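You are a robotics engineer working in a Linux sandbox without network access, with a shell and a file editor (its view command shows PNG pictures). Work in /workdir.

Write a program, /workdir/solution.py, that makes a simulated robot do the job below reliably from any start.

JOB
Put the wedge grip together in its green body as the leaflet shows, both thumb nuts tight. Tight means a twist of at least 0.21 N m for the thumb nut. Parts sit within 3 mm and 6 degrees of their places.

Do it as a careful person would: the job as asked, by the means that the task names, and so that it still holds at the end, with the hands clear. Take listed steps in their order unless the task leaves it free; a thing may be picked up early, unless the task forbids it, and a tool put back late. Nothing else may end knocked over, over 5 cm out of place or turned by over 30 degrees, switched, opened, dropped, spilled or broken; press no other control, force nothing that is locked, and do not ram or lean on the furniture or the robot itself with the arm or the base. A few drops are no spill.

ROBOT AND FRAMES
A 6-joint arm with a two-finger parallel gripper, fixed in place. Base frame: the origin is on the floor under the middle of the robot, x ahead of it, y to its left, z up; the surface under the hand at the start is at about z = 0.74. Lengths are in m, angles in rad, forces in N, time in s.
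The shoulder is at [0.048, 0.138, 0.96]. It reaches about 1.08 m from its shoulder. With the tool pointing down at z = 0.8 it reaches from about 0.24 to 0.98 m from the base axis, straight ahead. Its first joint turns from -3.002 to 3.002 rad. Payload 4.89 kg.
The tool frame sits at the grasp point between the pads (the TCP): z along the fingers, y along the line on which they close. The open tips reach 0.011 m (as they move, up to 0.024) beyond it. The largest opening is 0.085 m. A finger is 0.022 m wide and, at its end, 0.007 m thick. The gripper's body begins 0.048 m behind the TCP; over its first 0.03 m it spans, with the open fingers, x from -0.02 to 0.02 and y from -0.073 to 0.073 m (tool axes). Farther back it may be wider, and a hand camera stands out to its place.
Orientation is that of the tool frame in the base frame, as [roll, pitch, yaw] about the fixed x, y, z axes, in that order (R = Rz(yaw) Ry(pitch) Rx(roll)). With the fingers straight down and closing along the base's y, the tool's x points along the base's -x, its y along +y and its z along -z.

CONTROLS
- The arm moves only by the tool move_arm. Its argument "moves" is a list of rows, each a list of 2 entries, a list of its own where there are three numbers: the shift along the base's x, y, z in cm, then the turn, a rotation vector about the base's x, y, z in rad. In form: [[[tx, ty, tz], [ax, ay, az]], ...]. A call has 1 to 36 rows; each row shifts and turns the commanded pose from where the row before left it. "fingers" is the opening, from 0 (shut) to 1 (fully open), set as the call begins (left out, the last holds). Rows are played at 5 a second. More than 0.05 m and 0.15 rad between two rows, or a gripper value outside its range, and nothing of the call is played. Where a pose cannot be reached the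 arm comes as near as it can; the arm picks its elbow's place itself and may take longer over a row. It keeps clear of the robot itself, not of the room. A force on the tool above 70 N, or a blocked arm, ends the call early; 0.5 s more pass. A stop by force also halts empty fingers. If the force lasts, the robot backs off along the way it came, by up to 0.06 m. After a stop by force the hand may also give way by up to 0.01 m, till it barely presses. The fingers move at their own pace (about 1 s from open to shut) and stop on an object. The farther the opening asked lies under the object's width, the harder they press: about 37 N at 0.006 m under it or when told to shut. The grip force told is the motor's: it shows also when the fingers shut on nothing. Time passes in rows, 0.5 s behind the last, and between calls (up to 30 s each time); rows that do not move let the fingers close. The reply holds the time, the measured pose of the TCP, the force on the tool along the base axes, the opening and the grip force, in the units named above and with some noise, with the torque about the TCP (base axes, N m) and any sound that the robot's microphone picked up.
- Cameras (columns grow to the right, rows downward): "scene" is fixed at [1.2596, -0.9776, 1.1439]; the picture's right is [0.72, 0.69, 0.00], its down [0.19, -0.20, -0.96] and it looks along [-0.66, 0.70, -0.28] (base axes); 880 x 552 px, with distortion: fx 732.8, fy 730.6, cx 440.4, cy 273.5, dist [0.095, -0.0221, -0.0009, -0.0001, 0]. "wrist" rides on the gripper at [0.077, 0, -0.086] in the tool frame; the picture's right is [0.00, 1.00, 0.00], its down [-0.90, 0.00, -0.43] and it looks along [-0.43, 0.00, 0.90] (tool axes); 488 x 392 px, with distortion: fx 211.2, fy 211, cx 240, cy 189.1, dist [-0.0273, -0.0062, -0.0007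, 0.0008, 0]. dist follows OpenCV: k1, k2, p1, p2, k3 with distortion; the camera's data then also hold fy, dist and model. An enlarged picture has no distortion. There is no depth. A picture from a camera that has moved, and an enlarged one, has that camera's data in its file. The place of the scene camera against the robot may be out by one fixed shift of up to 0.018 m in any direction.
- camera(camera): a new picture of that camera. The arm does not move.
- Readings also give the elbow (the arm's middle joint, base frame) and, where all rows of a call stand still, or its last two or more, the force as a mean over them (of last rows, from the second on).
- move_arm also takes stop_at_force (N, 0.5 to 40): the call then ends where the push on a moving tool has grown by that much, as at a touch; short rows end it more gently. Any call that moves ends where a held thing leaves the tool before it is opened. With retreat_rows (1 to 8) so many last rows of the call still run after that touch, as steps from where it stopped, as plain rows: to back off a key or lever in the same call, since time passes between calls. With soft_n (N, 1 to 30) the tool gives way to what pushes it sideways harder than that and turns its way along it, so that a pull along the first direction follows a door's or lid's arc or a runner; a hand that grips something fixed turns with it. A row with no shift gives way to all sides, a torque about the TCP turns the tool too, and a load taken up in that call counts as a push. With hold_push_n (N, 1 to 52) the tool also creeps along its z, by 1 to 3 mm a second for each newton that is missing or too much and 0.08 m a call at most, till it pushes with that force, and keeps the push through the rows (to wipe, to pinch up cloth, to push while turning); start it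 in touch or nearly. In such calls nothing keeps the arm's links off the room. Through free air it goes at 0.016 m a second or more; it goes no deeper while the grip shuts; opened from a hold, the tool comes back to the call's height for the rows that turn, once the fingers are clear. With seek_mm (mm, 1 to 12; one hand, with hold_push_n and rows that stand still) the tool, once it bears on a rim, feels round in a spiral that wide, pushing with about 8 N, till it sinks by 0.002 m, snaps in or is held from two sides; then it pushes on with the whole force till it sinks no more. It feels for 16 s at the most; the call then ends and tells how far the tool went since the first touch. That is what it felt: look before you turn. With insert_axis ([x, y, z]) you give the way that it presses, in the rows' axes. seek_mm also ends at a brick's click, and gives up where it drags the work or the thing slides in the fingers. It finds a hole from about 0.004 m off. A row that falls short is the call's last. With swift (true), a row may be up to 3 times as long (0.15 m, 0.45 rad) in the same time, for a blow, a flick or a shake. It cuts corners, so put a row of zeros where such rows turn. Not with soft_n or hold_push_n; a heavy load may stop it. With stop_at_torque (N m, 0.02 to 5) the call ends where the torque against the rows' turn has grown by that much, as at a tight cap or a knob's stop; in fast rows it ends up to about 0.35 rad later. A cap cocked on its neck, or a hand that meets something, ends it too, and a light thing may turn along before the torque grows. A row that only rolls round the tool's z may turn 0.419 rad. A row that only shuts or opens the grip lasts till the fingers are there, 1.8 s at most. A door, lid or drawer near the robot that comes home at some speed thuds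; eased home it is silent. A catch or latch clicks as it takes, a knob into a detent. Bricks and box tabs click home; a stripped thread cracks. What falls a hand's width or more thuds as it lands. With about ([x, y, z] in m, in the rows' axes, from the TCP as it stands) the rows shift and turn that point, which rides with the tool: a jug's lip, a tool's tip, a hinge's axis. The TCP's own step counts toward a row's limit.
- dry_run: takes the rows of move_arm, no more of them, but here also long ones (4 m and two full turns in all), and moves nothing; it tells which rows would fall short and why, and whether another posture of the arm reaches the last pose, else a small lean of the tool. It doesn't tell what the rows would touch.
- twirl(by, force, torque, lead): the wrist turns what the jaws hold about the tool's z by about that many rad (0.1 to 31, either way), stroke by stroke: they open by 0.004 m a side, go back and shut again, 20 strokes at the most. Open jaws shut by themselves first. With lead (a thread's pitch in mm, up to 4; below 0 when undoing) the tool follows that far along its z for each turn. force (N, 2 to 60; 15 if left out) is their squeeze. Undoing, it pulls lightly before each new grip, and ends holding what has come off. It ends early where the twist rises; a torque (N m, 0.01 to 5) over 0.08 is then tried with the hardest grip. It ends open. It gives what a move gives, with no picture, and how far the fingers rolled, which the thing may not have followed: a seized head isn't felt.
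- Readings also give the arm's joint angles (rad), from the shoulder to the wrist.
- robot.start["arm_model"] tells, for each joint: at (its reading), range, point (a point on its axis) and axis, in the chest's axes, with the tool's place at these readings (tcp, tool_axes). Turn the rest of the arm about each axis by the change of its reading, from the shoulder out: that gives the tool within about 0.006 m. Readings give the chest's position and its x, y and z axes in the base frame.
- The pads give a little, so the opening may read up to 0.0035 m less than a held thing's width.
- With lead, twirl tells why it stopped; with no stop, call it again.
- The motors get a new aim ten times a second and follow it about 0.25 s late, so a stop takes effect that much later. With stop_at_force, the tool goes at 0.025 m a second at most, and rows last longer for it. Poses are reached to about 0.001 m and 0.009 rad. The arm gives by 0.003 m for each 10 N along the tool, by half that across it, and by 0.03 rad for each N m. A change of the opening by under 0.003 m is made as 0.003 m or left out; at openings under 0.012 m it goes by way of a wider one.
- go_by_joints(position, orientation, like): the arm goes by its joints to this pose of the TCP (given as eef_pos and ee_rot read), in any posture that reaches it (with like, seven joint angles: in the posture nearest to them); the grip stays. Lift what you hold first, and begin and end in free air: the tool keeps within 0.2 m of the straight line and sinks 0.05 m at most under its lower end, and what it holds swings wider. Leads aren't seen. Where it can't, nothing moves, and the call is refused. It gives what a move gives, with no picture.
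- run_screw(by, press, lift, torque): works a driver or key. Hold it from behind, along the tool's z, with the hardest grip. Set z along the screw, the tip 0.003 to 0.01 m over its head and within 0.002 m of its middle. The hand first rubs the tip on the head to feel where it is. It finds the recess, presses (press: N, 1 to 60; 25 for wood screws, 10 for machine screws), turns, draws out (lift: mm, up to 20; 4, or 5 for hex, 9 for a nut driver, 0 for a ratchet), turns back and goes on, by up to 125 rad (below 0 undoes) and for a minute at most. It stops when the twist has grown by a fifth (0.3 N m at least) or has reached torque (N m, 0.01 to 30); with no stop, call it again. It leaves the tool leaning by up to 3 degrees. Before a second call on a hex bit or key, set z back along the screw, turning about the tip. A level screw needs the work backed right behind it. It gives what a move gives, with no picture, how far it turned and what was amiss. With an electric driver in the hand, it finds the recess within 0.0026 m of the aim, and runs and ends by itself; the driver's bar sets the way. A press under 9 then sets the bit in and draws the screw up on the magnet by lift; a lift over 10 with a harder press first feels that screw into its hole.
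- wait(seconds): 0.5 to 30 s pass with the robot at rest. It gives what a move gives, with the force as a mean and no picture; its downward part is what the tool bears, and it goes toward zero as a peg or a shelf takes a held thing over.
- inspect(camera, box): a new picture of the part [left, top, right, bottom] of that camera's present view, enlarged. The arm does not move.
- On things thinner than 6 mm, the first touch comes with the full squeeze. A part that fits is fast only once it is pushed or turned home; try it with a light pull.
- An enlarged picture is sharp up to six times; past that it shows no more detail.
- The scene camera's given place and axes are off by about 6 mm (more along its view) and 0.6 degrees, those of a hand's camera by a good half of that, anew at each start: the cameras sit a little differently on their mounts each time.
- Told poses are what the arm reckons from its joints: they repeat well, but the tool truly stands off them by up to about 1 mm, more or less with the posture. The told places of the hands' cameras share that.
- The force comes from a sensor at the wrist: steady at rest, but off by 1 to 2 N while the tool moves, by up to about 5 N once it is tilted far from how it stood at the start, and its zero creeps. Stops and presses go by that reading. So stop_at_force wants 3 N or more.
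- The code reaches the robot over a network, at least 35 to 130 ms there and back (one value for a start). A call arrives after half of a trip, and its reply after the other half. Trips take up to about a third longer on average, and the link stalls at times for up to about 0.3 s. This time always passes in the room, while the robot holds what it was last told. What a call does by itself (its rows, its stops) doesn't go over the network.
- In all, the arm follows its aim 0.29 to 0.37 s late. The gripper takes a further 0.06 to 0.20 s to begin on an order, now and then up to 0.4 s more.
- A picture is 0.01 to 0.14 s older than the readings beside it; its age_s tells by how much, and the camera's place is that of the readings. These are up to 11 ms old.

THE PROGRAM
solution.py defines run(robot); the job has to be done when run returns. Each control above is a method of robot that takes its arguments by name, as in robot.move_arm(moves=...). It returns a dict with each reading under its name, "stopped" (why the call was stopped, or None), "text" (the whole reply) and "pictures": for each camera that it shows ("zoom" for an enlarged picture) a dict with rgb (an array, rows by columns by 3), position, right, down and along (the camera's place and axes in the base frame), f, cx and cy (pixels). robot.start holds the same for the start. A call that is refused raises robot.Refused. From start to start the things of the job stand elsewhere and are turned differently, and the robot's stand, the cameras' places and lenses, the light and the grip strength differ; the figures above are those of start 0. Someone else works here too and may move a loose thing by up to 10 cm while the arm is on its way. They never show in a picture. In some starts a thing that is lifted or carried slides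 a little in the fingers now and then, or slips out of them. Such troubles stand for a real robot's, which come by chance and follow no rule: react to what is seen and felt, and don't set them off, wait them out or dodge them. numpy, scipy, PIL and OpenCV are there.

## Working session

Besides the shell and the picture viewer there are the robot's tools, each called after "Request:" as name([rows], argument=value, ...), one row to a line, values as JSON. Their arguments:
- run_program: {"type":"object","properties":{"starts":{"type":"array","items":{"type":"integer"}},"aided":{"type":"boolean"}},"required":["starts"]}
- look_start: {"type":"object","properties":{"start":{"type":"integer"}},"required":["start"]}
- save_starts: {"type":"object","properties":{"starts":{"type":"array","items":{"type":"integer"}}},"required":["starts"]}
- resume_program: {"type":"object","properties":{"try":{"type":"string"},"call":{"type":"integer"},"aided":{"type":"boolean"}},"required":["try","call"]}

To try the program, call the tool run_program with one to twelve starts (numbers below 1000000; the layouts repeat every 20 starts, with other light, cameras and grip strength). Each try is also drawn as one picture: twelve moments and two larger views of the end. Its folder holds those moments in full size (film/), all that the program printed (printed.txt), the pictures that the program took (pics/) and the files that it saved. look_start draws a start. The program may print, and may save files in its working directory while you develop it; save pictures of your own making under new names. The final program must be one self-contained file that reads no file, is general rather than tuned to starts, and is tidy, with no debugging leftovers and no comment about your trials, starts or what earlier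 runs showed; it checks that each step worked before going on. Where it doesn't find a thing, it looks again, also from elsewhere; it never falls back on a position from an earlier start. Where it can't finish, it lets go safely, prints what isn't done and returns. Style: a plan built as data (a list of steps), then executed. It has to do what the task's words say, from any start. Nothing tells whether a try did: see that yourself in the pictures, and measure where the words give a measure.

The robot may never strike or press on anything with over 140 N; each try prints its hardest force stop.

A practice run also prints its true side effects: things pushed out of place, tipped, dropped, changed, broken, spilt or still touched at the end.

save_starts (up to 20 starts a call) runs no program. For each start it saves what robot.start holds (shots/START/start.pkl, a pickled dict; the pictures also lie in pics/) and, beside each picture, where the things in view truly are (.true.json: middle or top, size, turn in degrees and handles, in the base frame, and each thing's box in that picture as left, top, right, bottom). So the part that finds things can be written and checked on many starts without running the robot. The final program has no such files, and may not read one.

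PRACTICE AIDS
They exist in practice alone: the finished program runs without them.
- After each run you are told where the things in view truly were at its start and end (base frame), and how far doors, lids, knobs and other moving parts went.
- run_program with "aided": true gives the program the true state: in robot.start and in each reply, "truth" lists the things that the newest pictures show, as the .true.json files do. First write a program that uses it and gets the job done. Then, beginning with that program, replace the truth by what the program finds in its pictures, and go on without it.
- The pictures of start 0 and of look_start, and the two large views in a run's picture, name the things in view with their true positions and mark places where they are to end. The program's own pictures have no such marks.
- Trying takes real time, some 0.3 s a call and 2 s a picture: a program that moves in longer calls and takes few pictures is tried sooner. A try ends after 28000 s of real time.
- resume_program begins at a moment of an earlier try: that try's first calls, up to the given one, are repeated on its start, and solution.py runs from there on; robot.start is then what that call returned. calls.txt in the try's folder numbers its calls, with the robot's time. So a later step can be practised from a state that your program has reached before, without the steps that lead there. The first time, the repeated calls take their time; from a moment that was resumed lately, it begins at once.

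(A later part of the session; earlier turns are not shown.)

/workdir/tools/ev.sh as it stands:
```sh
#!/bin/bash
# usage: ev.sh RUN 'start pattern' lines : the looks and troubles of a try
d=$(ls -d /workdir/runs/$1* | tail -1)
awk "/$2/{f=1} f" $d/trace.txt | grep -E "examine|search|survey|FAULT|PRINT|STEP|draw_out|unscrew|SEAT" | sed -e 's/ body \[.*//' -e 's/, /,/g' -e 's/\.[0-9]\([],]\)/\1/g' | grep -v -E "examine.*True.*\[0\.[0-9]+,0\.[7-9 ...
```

```bash
cd /workdir; tools/ev.sh 028_start13 'FAULT' 22; echo; tools/ev.sh 028_start14 'STEP left guide' 75
```

```text
FAULT right guide pin near 0
PRINT right guide pin: test drop
  examine [0.0s #206] True guide pin [321,508,763][-43,-52,-153] views [92] [0.78] err[0,-0,0] yaw 32.0 tilt 118
  search [6.4s #206] pics 93
  examine [0.0s #208] True guide pin [392,455,772][-0,0,-1] views [93] [0.84] err[-0,-0,-1] yaw 135.0 tilt 0
  examine [0.1s #211] True guide pin [392,456,772][-0,-0,-1] views [93,94] [-0,0.82] err[0,0,-1] yaw 135.0 tilt 0
  SEAT right guide pin off [-0,-0,-0] deg 0.2 views [101,102] err[0,0,0] yaw 46.0 tilt 0
STEP left guide pin # 230
  examine [0.0s #232] True guide pin [320,509,763][-41,-52,-153] views [103] [0.79] err[-0,0,0] yaw 32.0 tilt 118
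  examine [1.0s #249] True guide pin [686,530,764][-0,0,-6] views [107] [0.56] err[0,0,-24] yaw 28.0 tilt 180
  examine [0.9s #251] False guide pin [686,530,764][-0,0,-6] views [107,108] [0.56,0] err[0,0,-24] yaw 28.0 tilt 180
  search_on [13.6s #271] pics 123
  search_on [10.3s #279] pics 127
  search_on [10.6s #287] pics 131
  examine [0.0s #313] True thumb nut [356,590,758][-2,4,26] views [149] [0.73] err[-0,-0,0] yaw 135.0 tilt 0
  survey [34.3s #337] pics 170
  search [72.4s #337] pics 170
PRINT left guide pin: the guide pin was not where it had been seen
  examine [0.0s #339] True guide pin [685,530,764][-0,0,4] views [170] [0.76] err[-0,0,-24] yaw 28.0 tilt 180
  examine [1.0s #341] False guide pin [685,530,764][-0,0,4] views [170,171] [0.76,0.28] err[-0,0,-24] yaw 28.0 tilt 180
  examine [1.6s #355] False guide pin [523,600,752][1,-90,134] views [182] [0.06] err[-162,70,-37] yaw 28.0 tilt 180
  examine [0.5s #357] False guide pin [523,600,752][1,-90,134] views [183] [-0.54] err[-162,70,-37] yaw 28.0 tilt 180

STEP left guide pin # 230
  examine [0.0s #232] True guide pin [356,473,752][180,-90,-21] views [102] [0.75] err[1,-2,-10] yaw 36.0 tilt 117
  examine [0.1s #237] True guide pin [355,475,762][39,-54,116] views [102,103,104] [0.82,0.86,0.82] err[0,-0,-0] yaw 36.0 tilt 117
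  examine [0.0s #252] True guide pin [721,493,765][0,-0,-55] views [107] [0] err[0,-0,0] yaw 149.0 tilt 180
  examine [0.9s #254] True guide pin [721,493,765][0,-0,1] views [107,108] [0,0.65] err[0,-0,0] yaw 149.0 tilt 180
FAULT left guide pin near 0
PRINT left guide pin: test drop
  search [1.7s #278] pics 119
  examine [0.9s #280] True guide pin [749,445,745][-1,-90,124] views [119] [0.68] err[0,-0,0] yaw -146.0 tilt 90
  examine [1.1s #283] True guide pin [749,445,745][-144,-90,-91] views [119,120] [0.66,0.69] err[0,-0,0] yaw -146.0 tilt 90
  examine [0.9s #297] True guide pin [721,494,740][-83,-35,-105] views [123] [0.66] err[0,-0,-4] yaw 79.0 tilt 90
PRINT left guide pin: there is no room to take the guide pin
  examine [0.9s #299] True guide pin [721,494,741][-83,-35,-105] views [124] [0.67] err[0,-0,-4] yaw 79.0 tilt 90
  examine [0.9s #301] True guide pin [721,494,741][-83,-35,-105] views [125] [0.63] err[0,-0,-3] yaw 79.0 tilt 90
  examine [0.1s #304] True guide pin [721,495,742][-83,-35,-105] views [125,126] [0.62,0.72] err[0,0,-2] yaw 79.0 tilt 90
  examine [0.9s #318] True guide pin [722,493,743][94,-39,-69] views [129] [0] err[1,-1,-1] yaw 113.0 tilt 90
  examine [0.9s #320] True guide pin [722,493,745][92,-39,-68] views [129,130] [0.75,0.69] err[1,-1,0] yaw 113.0 tilt 90
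PRINT left guide pin: the fingers shut to 0.000 m on the guide pin
  examine [0.2s #328] False guide pin [724,494,745][95,-69,-72] views [131] [-0] err[41,-3,0] yaw 88.0 tilt 90
  search_on [14.7s #348] pics 146
  search_on [11.7s #356] pics 150
  search_on [10.4s #364] pics 154
  survey [62.2s #436] pics 212
  search [101.5s #436] pics 212
PRINT left guide pin: the guide pin was not where it had been seen
  examine [1.0s #450] False guide pin [683,496,745][-134,-90,132] views [222] [0.35] err[0,-1,-0] yaw 88.0 tilt 90
  examine [0.0s #452] True guide pin [683,498,745][-165,-90,164] views [223] [0.84] err[0,0,0] yaw 88.0 tilt 90
  search [6.0s #452] pics 224
  examine [1.0s #454] True guide pin [683,497,745][-148,-90,147] views [224] [0] err[0,-0,0] yaw 88.0 tilt 90
PRINT left guide pin: the arm was stopped on its way (stopped in row 6: the held thing left the tool; the commanded pose is now the measured one)
  examine [1.1s #479] True guide pin [659,488,745][167,-90,-163] views [236] [0.65] err[-0,0,0] yaw 94.0 tilt 90
  search [6.3s #479] pics 237
  examine [0.0s #481] True guide pin [659,488,745][105,-90,-101] views [237] [0.85] err[-0,0,0] yaw 94.0 tilt 90
  examine [1.0s #498] True guide pin [721,495,745][-92,-90,82] views [241] [0.64] err[-0,0,0] yaw 80.0 tilt 90
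  examine [0.3s #500] True guide pin [722,495,745][38,-90,-47] views [241,242] [0.62,0.66] err[0,0,0] yaw 80.0 tilt 90
  examine [0.0s #515] True guide pin [721,494,765][-0,0,123] views [245] [0.75] err[0,-0,-24] yaw -133.0 tilt 178
  examine [1.2s #517] False guide pin [721,494,765][-0,0,123] views [245,246] [0.75,0.23] err[0,-0,-24] yaw -133.0 tilt 178
  search_on [17.2s #537] pics 261
  search_on [12.2s #545] pics 265
  search_on [11.9s #553] pics 269
  examine [0.2s #603] True guide pin [722,494,765][0,-0,-0] views [307] [0] err[1,-0,-24] yaw -133.0 tilt 178
  survey [37.4s #603] pics 308
  search [83.5s #603] pics 308
PRINT left guide pin: the guide pin was not where it had been seen
  examine [0.0s #605] True guide pin [722,494,765][0,-0,-0] views [308] [0.83] err[1,-0,-24] yaw -133.0 tilt 178
  examine [1.1s #607] True guide pin [721,494,765][0,-0,-0] views [308,309] [0.52,0.59] err[0,-0,-24] yaw -133.0 tilt 178
PRINT left guide pin: the arm was stopped on its way (stopped in row 13: the held thing left the tool; the commanded pose is now the measured one)
  search_on [14.0s #635] pics 324
  search_on [9.7s #643] pics 328
  search_on [9.8s #651] pics 332
PRINT looking at a guide pin: the camera cannot be brought into view
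PRINT looking at a guide pin: the camera cannot be brought into view
  survey [64.4s #723] pics 390
  search [102.5s #723] pics 390
  examine [0.0s #737] True guide pin [722,382,745][174,-90,-57] views [400] [0.77] err[-0,-0,0] yaw -153.0 tilt 90
  search [5.2s #737] pics 401
  examine [0.0s #739] True guide pin [722,383,745][179,-90,-62] views [401] [0.81] err[-0,0,0] yaw -153.0 tilt 90
  examine [0.2s #756] False guide pin [720,494,743][56,-89,113] views [405] [0.55] err[-0,-0,-1] yaw -101.0 tilt 90
  examine [0.2s #770] False guide pin [722,493,746][89,-81,78] views [416] [0.15] err[1,-1,1] yaw -101.0 tilt 90
  examine [0.0s #772] True guide pin [721,495,745][88,-81,80] views [417] [0.79] err[0,0,0] yaw -101.0 tilt 90
  search [4.9s #772] pics 418
PRINT left guide pin: the guide pin was not where it had been seen
  examine [0.2s #774] False guide pin [721,495,745][88,-81,80] views [418] [0.33] err[0,0,0] yaw -101.0 tilt 90
  examine [1.0s #788] False guide pin [721,494,745][4,-90,-14] views [429] [0.38] err[0,-0,0] yaw -101.0 tilt 90
  examine [0.0s #790] True guide pin [721,495,745][139,-90,-150] views [430] [0.89] err[0,0,0] yaw -101.0 tilt 90
  search [7.8s #790] pics 431
PRINT left guide pin: the guide pin was not where it had been seen
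  examine [0.0s #792] True guide pin [721,495,745][-179,-90,168] views [431] [0.88] err[0,0,0] yaw -101.0 tilt 90
  examine [0.3s #795] True guide pin [721,495,745][-179,-90,168] views [431,432] [0.87,0.61] err[0,0,0] yaw -101.0 tilt 90
PRINT left guide pin: the arm was stopped on its way (stopped in row 33: the held thing left the tool; the commanded pose is now the measured one)
  examine [0.3s #817] False guide pin [558,573,752][-29,-90,164] views [443] [-0.59] err[-62,190,-28] yaw 49.0 tilt 0
  examine [1.5s #819] False guide pin [558,573,752][-29,-90,164] views [444] [-0.39] err[-62,190,-28] yaw 49.0 tilt 0
  examine [0.4s #821] False guide pin [558,573,752][-29,-90,164] views [445] [-0.62] err[-62,190,-28] yaw 49.0 tilt 0
  examine [1.4s #823] True guide pin [557,572,752][12,-89,123] views [446] [0.66] err[-63,189,-29] yaw 49.0 tilt 0
  search [11.3s #823] pics 447
```

```bash
cd /workdir && ls && wc -l src/*.py
```

```text
dev
pics
runs
shots
solution.py
src
start0
tools
view
   207 src/10_geom.py
    69 src/20_models.py
   148 src/25_kinds.py
   250 src/30_vision.py
   222 src/40_arm.py
    50 src/45_eyes.py
   523 src/50_find.py
   164 src/60_grasp.py
   338 src/70_job.py
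    32 src/80_plan.py
  2003 total
```

```bash
cd /workdir && cat src/10_geom.py src/20_models.py src/25_kinds.py
```

```text
import collections
import functools
import itertools

import cv2
import numpy as np
from scipy.ndimage import gaussian_filter, minimum_filter
from scipy.spatial import ConvexHull
from scipy.spatial.transform import Rotation

MM = 0.001
EX, EY, EZ = np.eye(3)


# ---------------------------------------------------------------- poses

def rot(vector):
    return Rotation.from_rotvec(vector).as_matrix()


def rotvec(R):
    return Rotation.from_matrix(R).as_rotvec()


def pose(p=(0, 0, 0), R=None):
    T = np.eye(4)
    T[:3, 3] = p
    if R is not None:
        T[:3, :3] = R
    return T


def inv(T):
    return pose(-T[:3, :3].T @ T[:3, 3], T[:3, :3].T)


def apply(T, points):
    return np.asarray(points) @ T[:3, :3].T + T[:3, 3]


def shifted(T, shift):
    return pose(T[:3, 3] + shift, T[:3, :3])


def turned(T, vector, about):
    R = rot(vector)
    return pose(about + R @ (T[:3, 3] - about), R @ T[:3, :3])


def unit(v):
    return v / np.maximum(np.linalg.norm(v, axis=-1, keepdims=True), 1e-12)


def cross(a, b):
    return np.array([a[1] * b[2] - a[2] * b[1], a[2] * b[0] - a[0] * b[2], a[0] * b[1] - a[1] * b[0]])


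def angle_between(A, B):
    return float(np.arccos(np.clip((np.trace(A[:3, :3].T @ B[:3, :3]) - 1) / 2, -1, 1)))


def distance(A, B):
    return float(np.linalg.norm(A[:3, 3] - B[:3, 3]))


def alike(A, B, shift, turn):
    return distance(A, B) < shift and angle_between(A, B) < turn


# ---------------------------------------------------------------- solids

class Hull:
    """A convex solid: its corners, and its faces as normals and offsets."""

    def __init__(self, corners, planes=None):
        self.corners = np.asarray(corners, float)
        if planes is None:
            planes = ConvexHull(self.corners).equations
            planes = planes[np.unique(planes.round(6), axis=0, return_index=True)[1]]
        self.planes = planes
        self.middle = (self.corners.min(0) + self.corners.max(0)) / 2
        self.radius = np.linalg.norm(self.corners - self.middle, axis=1).max()
        self.is_box = len(planes) == 6 and abs(np.abs(planes[:, :3] @ planes[:, :3].T).sum() - 12) < 1e-3

    def at(self, T):
        normals = self.planes[:, :3] @ T[:3, :3].T
        return Hull(apply(T, self.corners), np.c_[normals, self.planes[:, 3] - normals @ T[:3, 3]])

    def gap(self, points):
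        """How far the points are outside (exact for a box, else a lower bound); negative inside."""
        beyond = points @ self.planes[:, :3].T + self.planes[:, 3]
        most = beyond.max(-1)
        if self.is_box:
            return np.where(most > 0, np.linalg.norm(np.maximum(beyond, 0), axis=-1), most)
        return most

    def in_way(self, middle, radius, eye):
        """Whether the solid might stand between a ball and the eye."""
        way = eye - middle
        off = self.middle - middle
        share = min(max(off @ way / (way @ way), 0), 1)
        off = off - way * share
        if off @ off > (1.1 * self.radius + 1.1 * radius * (1 - share)) ** 2:
            return False
        normals, offsets = self.planes[:, :3], self.planes[:, 3]
        return not np.any((normals @ middle + offsets > radius) & (normals @ eye + offsets > 0))

    def hides(self, points, eye):
        """Whether the solid stands between each point and the eye."""
        start = points @ self.planes[:, :3].T + self.planes[:, 3]
        slope = self.planes[:, :3] @ eye + self.planes[:, 3] - start
        cross = -start / np.where(np.abs(slope) < 1e-12, 1e-12, slope)
        enter = np.where(slope < -1e-12, cross, 0).max(1)
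        leave = np.where(slope >= -1e-12, cross, 1).min(1)
        return np.maximum(enter, 0) < np.minimum(leave, 1)

    def edges(self):
        """Each edge as its two ends and the normals of the two faces that meet in it."""
        touch = np.abs(self.corners @ self.planes[:, :3].T + self.planes[:, 3]) < 1e-6
        shared = touch.T.astype(int) @ touch
        for i, j in zip(*np.nonzero(np.triu(shared, 1) == 2)):
            a, b = self.corners[touch[:, i] & touch[:, j]]
            yield a, b, self.planes[i, :3], self.planes[j, :3]


def rectangle(x0, x1, y0, y1):
    return np.array([(x0, y0), (x1, y0), (x1, y1), (x0, y1)], float)


def circle(x, y, r, n=32):
    a = (np.arange(n) + 0.5) * 2 * np.pi / n
    return np.c_[x + r * np.cos(a), y + r * np.sin(a)]


def outward(outline):
    """The outward normal of each side of an outline."""
    side = np.roll(outline, -1, 0) - outline
    area = np.sum(outline[:, 0] * side[:, 1] - outline[:, 1] * side[:, 0])
    return unit(np.c_[side[:, 1], -side[:, 0]]) * np.sign(area)


def prism(outline, z0, z1, top=0.0, foot=0.0):
    """An upright convex prism, in mm, with a chamfer round its top and its foot."""
    outline = np.asarray(outline, float)
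    n = outward(outline)
    before = np.roll(n, 1, 0)
    mitre = (n + before) / (1 + np.sum(n * before, 1, keepdims=True))
    rings = {(z0, foot), (z0 + foot, 0), (z1 - top, 0), (z1, top)}
    return Hull(np.vstack([np.c_[outline - c * mitre, np.full(len(outline), z)] for z, c in sorted(rings)]) * MM)


def box(x0, x1, y0, y1, z0, z1, top=0.0, foot=0.0):
    return prism(rectangle(x0, x1, y0, y1), z0, z1, top, foot)


def outline_edges(outline, z0, z1, hole=False):
    """The edges of an upright prism of any outline, or the rims of a hole; in mm."""
    outline = np.asarray(outline, float)
    n = np.c_[outward(outline), np.zeros(len(outline))] * (-1 if hole else 1)
    for i, (a, b) in enumerate(zip(outline, np.roll(outline, -1, 0))):
        for z, face in ((z0, -EZ), (z1, EZ)):
            yield np.r_[a, z] * MM, np.r_[b, z] * MM, face, face if hole else n[i]
        if not hole:
            yield np.r_[a, z0] * MM, np.r_[a, z1] * MM, n[i - 1], n[i]


class Shape:
    """A rigid thing: convex pieces, and points along the edges that a camera may see."""

    def __init__(self, hulls, edges=None, holes=(), step=1.2 * MM):
        self.hulls, self.step = hulls, step
        self.corners = np.vstack([h.corners for h in hulls])
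        self.middle = (self.corners.min(0) + self.corners.max(0)) / 2
        self.radius = np.linalg.norm(self.corners - self.middle, axis=1).max()
        edges = [e for h in hulls for e in h.edges()] if edges is None else list(edges)
        rows = []
        for a, b, n1, n2 in edges + list(holes):
            count = max(1, int(np.linalg.norm(b - a) / step))
            for share in (np.arange(count) + 0.5) / count:
                rows.append(np.r_[a + share * (b - a), unit(b - a), n1, n2])
        rows = np.random.default_rng(0).permutation(rows)
        lifted = rows[:, :3] + 0.1 * MM * unit(rows[:, 6:9] + rows[:, 9:12])
        open_air = np.min([h.gap(lifted) for h in hulls], 0) > 0.01 * MM
        rows, self.lifted = rows[open_air], lifted[open_air]
        self.points, self.tangents, self.n1, self.n2 = (rows[:, i:i + 3] for i in (0, 3, 6, 9))
        bend = np.sum(self.n1 * self.n2, 1)
        self.smooth = (bend > 0.8) & (bend < 0.99999)
        cells = np.floor(np.vstack([self.corners, self.points]) / (3.5 * step))
        self.frame = np.vstack([self.corners, self.points])[np.unique(cells, axis=0, return_index=True)[1]]

    def at(self, T):
        return [h.at(T) for h in self.hulls]

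    def visible(self, T, eye, screens=(), most=None):
        """The edge points that an eye sees, and which of them lie on the outline."""
        local = apply(inv(T), eye)
        ray = unit(local - self.points)
        a, b = np.sum(ray * self.n1, 1), np.sum(ray * self.n2, 1)
        rim = a * b < 0
        index = np.nonzero((np.maximum(a, b) > 0.0) & (rim | ~self.smooth))[0][:most]
        for hull in self.hulls:
            index = index[~hull.hides(self.lifted[index], local)]
        middle = apply(T, self.middle)
        for hull in screens:
            if hull.in_way(middle, self.radius, eye):
                index = index[~hull.hides(apply(T, self.lifted[index]), eye)]
        return index, rim[index]


# ---------------------------------------------------------------- the things of the job, in mm
# The body's frame: on the table under its middle, x along it, y toward its back wall, z up.

FLOOR, SLIDE, WALL, BOSS, STUD = 16, 20, 40, 51, 69
AXIS_Y, PIN_X, STUD_X = -10.55, 32, 78
BOARD, SOCKETS = 8, [(-60, 90), (0, 90)]


def body_shape():
    hulls = [box(-100, 100, -55.5, 55.5, 2, FLOOR, 1, 1),
             box(-100, 100, 41.5, 55.5, FLOOR, WALL, 2),
             box(-15.6, 15.6, -55.5, 19.1, FLOOR, SLIDE, 1.2)]
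    for side in np.array([(1, 1), (-1, 1)]):
        hulls += [prism(side * [(34.9, -55.5), (100, -55.5), (100, 41.5), (59.8, 41.5)], FLOOR, WALL, 2),
                  prism(side * rectangle(64, 96, AXIS_Y - 20, AXIS_Y + 20), WALL, BOSS, 1),
                  prism(side * circle(STUD_X, AXIS_Y, 4, 16), BOSS, STUD, 1)]
    return Shape(hulls)


def carrier_shape():
    rim = [(-15.9, -30), (6.4, -30), (21.5, 30), (-15.9, 30), (-15.9, 8.2), (-9.5, 11.9), (-9.5, -11.9), (-15.9, -8.2)]
    pieces = [[(-9.5, -30), rim[1], rim[2], (-9.5, 30)],
              [rim[3], rim[4], rim[5], (-9.5, 30)],
              [rim[6], rim[7], rim[0], (-9.5, -30)]]
    return Shape([prism(piece, -17, 17) for piece in pieces], outline_edges(rim, -17, 17),
                 outline_edges(circle(0, 0, 5.4), -17, 17, hole=True), step=0.8 * MM)


def jaw_shape():
    tongue = [(-2, -6.3), (6.4, -11.45), (6.4, 11.45), (-2, 6.3)]
    return Shape([box(-9.2, 0, -20, 20, -19.5, 19.5, 1, 1), prism(tongue, -19.5, 19.5, 1.2, 1.2)], step=0.8 * MM)


def plate_shape():
    holes = [edge for x, r in ((0, 6), (STUD_X - PIN_X, 4.65))
             for edge in outline_edges(circle(x, 0, r), -2.5, 2.5, hole=True)]
    return Shape([box(-8, 62, -22, 22, -2.5, 2.5)], holes=holes, step=0.8 * MM)


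def nut_shape():
    return Shape([prism(circle(0, 0, 15, 12), -1.5, 10.5), prism(circle(0, 0, 9, 12), -10.5, -1.5)],
                 holes=outline_edges(circle(0, 0, 4.3), -10.5, 10.5, hole=True), step=0.6 * MM)


def leaflet_shape():
    sheet = box(-210, 210, 0, 3, 0, 299).at(pose((0, -0.0963, 0.0053), rot(-np.radians(30) * EX)))
    return Shape([sheet, box(-210, 210, -96, 96, 0, 4)], sheet.edges(), step=3 * MM)


def pin_board_shape():
    rails = [box(x - 4, x + 4, -109, 20, BOARD, BOARD + 10) for x in (-71, -29)]
    sockets = [prism(circle(x, y, 13, 16), BOARD, BOARD + 20) for x, y in SOCKETS]
    return Shape([box(-95, 95, -120, 120, 0, BOARD)] + rails + sockets, step=2 * MM)


BODY, LEAFLET, PIN_BOARD = body_shape(), leaflet_shape(), pin_board_shape()
JAW_BOARD = Shape([box(-95, 95, -125, 125, 0, BOARD)], step=1.5 * MM)
TUB = Shape([box(-105, 105, -145, 145, 0, 80)], step=3 * MM)
RACK = box(-75, -25, -109, 20, 0, BOARD + 10)
WASHING = Shape([prism(rectangle(-105, 105, -145, 145), 80, 155, 40)], step=4 * MM)

OPEN = 0.0853


def tip(width):
    """How far the finger tips reach beyond the TCP at this opening."""
    return np.sqrt(0.0575 ** 2 - (0.037 - (OPEN - width) / 2) ** 2) - 0.0332


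Grasp = collections.namedtuple("Grasp", "pose width cost")


def grasps(point, ahead, across, width, cost=0.0):
    """The two grasps, in a part's frame, with the middle of the finger tips at a point; in mm."""
    return [Grasp(pose(np.array(point) * MM - tip(width * MM) * ahead, np.c_[cross(y, ahead), y, ahead]), width * MM, cost)
            for y in (across, -across)]


class Kind:
    """A kind of loose part.

    turns, flip: so many turns about z, and a half turn about this axis, leave it the same;
    ups: the directions that may point up while it rests, of which the first few are usual;
    tint: its colour, by brightness and by red and blue against green, all beside the table's;
    holds: the grasps with which it can be seated;
    pinches: other ways to take it, as the line of closing and the box between two faces, in mm;
    twist: how far it may turn about the tool's axis as the fingers shut;
    rides: how far over its seat it rests before it is screwed down.
    """

    def __init__(self, name, count, shape, turns, flip, ups, usual, tint, holds, pinches, twist=0.03, rides=0.0):
        self.name, self.count, self.shape, self.ups, self.usual = name, count, shape, ups, usual
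        self.tint, self.holds, self.pinches, self.twist, self.rides = tint, holds, pinches, twist, rides
        self.spins = max(turns // 2, 1)
        self.same = [rot(2 * np.pi * k / turns * EZ) for k in range(turns)]
        if flip is not None:
            self.same += [R @ rot(np.pi * flip) for R in self.same]

    def resting(self, R, spot):
        """The pose, turned by R, with the middle over a spot and the lowest corner at its height."""
        middle = R @ self.shape.middle
        return pose(spot - [middle[0], middle[1], (self.shape.corners @ R[2]).min()], R)

    def levelled(self, R):
        """The nearest turn to R with which the part rests on a face."""
        up = max((R @ S @ up for S in self.same for up in self.ups), key=lambda up: up[2])
        return Rotation.align_vectors([EZ], [up])[0].as_matrix() @ R

    def lies(self, up):
        """The turns about the vertical that look different with this side up."""
        R = Rotation.align_vectors([EZ], [up])[0].as_matrix()
        span = 2 * np.pi / sum(np.allclose(S @ up, up) for S in self.same)
        return [rot(yaw * EZ) @ R for yaw in np.linspace(0, span, int(span * self.shape.radius / 0.009) + 1, endpoint=False)]

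    def likest(self, T, other):
        """Of the poses that look the same as T, the one nearest to the other."""
        return min((T @ pose(R=S) for S in self.same), key=lambda same: angle_between(same, other))

    def regrasps(self, T, seat):
        """For a part at T: how many regrasps it takes till it stands as in its seat, the sides up that
        are one regrasp nearer to that, and the side that is up now."""
        ups = np.unique(np.round([S @ up for S in self.same for up in self.ups], 6), axis=0)
        level = np.abs(ups @ np.transpose([S @ across for S in self.same for across, _ in self.pinches])) < 0.26
        linked = (level @ level.T) & (ups @ ups.T > -0.3)
        counts = np.where(np.max([ups @ S @ seat[2, :3] for S in self.same], 0) > 0.99, 0, 9)
        for _ in range(3):
            counts = np.minimum(counts, np.where(linked, counts + 1, 9).min(1))
        now = np.argmax(ups @ T[2, :3])
        return counts[now], ups[counts == counts[now] - 1], ups[now]

    def pinch_grasps(self):
        """Grasps from all round each pinch, the dearer the less the pads cover and the more off its middle."""
        found = []
        for across, bounds in self.pinches:
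            bounds = np.reshape(bounds, (3, 2))
            middle, width = bounds.mean(1), np.ptp(bounds, axis=1) @ across
            face = np.array(list(itertools.product(*([m] if a else np.arange(b[0] + 0.5, b[1])
                                                     for m, a, b in zip(middle, across, bounds)))))
            for angle, depth, aside in itertools.product(np.arange(24) * np.pi / 12, range(-14, 15, 2), (0, -5, 5, -10, 10)):
                ahead = rot(angle * across) @ np.roll(across, 1)
                side = cross(across, ahead)
                point = middle + depth * ahead + aside * side
                behind = (point - face) @ ahead
                under = face[(behind > 0) & (behind < 36) & (np.abs((face - point) @ side) < 11)]
                if len(under) >= 45 and behind.max() < 45:
                    found += grasps(point, ahead, across, width, 80 / len(under) + np.linalg.norm(under.mean(0) - middle) / 30)
        return found

    @functools.lru_cache(None)
    def skew_grasps(self, up):
        """Grasps from all round with this side up, also by edges, wherever the pads would bear against each other."""
        R = Rotation.align_vectors([EZ], [up])[0].as_matrix()
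        low, high = self.shape.corners.min(0), self.shape.corners.max(0)
        cells = np.stack(np.meshgrid(*(np.arange(a + 0.1 * MM, b, 1.5 * MM) for a, b in zip(low, high))), -1).reshape(-1, 3)
        depth = np.min([h.gap(cells) for h in self.shape.hulls], 0)
        centre = cells[depth < 0].mean(0)
        skin = (np.vstack([cells[(depth < 0) & (depth > -1.5 * MM)], self.shape.points]) - centre) / MM
        found = []
        for heading, tilt in itertools.product(np.radians(np.arange(0, 360, 7.5)), np.radians((0, 15, 27, 35, 41, 47))):
            axes = R.T @ rot(heading * EZ) @ rot((np.pi - tilt) * EY)
            side, across, ahead = (skin @ axes).T
            for aside, reach in itertools.product((0, -4, 4, -8, 8), ahead.min() + np.arange(7, 32, 2)):
                inside = np.minimum(11 - np.abs(side - aside), reach - ahead)
                sure, most = inside > 1.2, inside > -1.2
                if sure.sum() < 30 or np.ptp(across[most]) - np.ptp(across[sure]) > 1.2:
                    continue
                ends = across[sure].min(), across[sure].max()
                a, b = (np.c_[side, ahead][sure & (np.abs(across - end) < 0.6)] for end in ends)
                skew = np.linalg.norm(np.max([a.min(0) - b.max(0), b.min(0) - a.max(0), (0, 0)], 0)) / np.ptp(ends)
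                bearing = min(np.ptp(pad, axis=0).sum() for pad in (a, b))
                lever = abs((a.mean(0) + b.mean(0)) / 2 @ (-np.cos(tilt), np.sin(tilt)))
                if skew < 0.25 and bearing > 3 and np.ptp(ends) < 75:
                    found += grasps(centre / MM + axes @ (aside, np.mean(ends), reach), axes[:, 2], axes[:, 1], np.ptp(ends),
                                    0.4 + 2 * skew + (3 + lever) / (bearing + 3))
        return found


def carrier_holds():
    """Across the wedge with one pad flat on it, clear of the groove's mouth; from either face."""
    normal = unit(np.array([60, -15.1, 0]))
    edge = np.array([-15.9, 11.5, 0])
    width = (np.array([6.4, -30, 0]) - edge) @ normal
    middle = edge + width / 2 * normal - 11 * cross(EZ, normal)
    return [g for up in (EZ, -EZ) for g in grasps(middle + 8.5 * up, -up, normal, width)]


def grey_tint(light, red, blue):
    return (np.abs(red - 0.04) < 0.14) & (np.abs(blue) < 0.17) & (light > 0.55)


PUSHER = Kind("pusher block", 1, Shape([box(-53, 53, -10.5, 10.5, -17, 17, 1, 1)], step=MM), 2, EX, [EZ, EY, EX], 2,
              lambda light, red, blue: (red > 0.3) & (blue > -0.7),
              [g for x in (0, -12, 12) for g in grasps((x, 0, 8.5), -EZ, EY, 21, abs(x) / 20)],
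              [(EY, (-20, 20, -10.5, 10.5, -17, 17)), (EZ, (-20, 20, -10.5, 10.5, -17, 17))])
CARRIER = Kind("jaw carrier", 2, carrier_shape(), 1, None, [EZ, -EZ, EX, unit(np.array([-60, 15.1, 0])), -EY, EY], 2,
               grey_tint, carrier_holds(),
               [(EY, (-15.9, 6.4, -30, 30, -17, 17)), (EZ, (-9.5, 12, -15, 25, -17, 17))], twist=0.2)
JAW = Kind("toothed jaw", 2, jaw_shape(), 1, EX, [EZ, EX, -EX, EY], 3,
           lambda light, red, blue: (np.abs(red - 0.04) < 0.2) & (np.abs(blue - 0.04) < 0.2) & (light < 0.7),
           [g for x in (-4.6, -0.6, -8.6) for g in grasps((x, 0, 11.8), -EZ, EY, 40, abs(x + 4.6) / 20)]
           + grasps((-1.4, 0, 11.8), -EZ, EX, 15.6, 0.3),
           [(EY, (-9.2, 0, -20, 20, -19.5, 19.5)), (EZ, (-9.2, 6.4, -12, 12, -19.5, 19.5)),
            (EX, (-9.2, 6.4, -11, 11, -19.5, 19.5))])
PIN = Kind("guide pin", 2, Shape([prism(circle(0, 0, 5, 24), -25, 25, 1.15, 1.15)], step=0.6 * MM), 24, EX, [EZ, EX], 1,
           grey_tint, grasps((4, 0, 11), -EZ, EY, 10), [(EY, (-4, 4, -5, 5, -25, 25))])
PLATE = Kind("keeper plate", 2, plate_shape(), 1, EX, [EZ], 1,
             lambda light, red, blue: (red < -0.1) & (blue > 0.12),
             [g for x in (27, 17, 37) for g in grasps((x, 0, -1.7), -EZ, EY, 44, abs(x - 27) / 20)],
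             [(EY, (-8, 62, -22, 22, -2.5, 2.5)), (EX, (-8, 62, -22, 22, -2.5, 2.5)), (EZ, (-8, 62, -22, 22, -2.5, 2.5))])
NUT = Kind("thumb nut", 2, nut_shape(), 12, None, [EZ, -EZ, EX, unit(np.array([9, 0, 5.8]))], 1,
           lambda light, red, blue: (blue < -0.6) | (light > 1.7) & (red < 0.1),
           grasps((0, 0, -1.5), -EZ, EY, 29),
           [(EY, (-6, 6, -14.5, 14.5, -1.5, 10.5)), (EZ, (-7, 7, -7, 7, -10.5, 10.5))], twist=0.1, rides=0.009)
KINDS = [PLATE, NUT, PIN, PUSHER, JAW, CARRIER]
```

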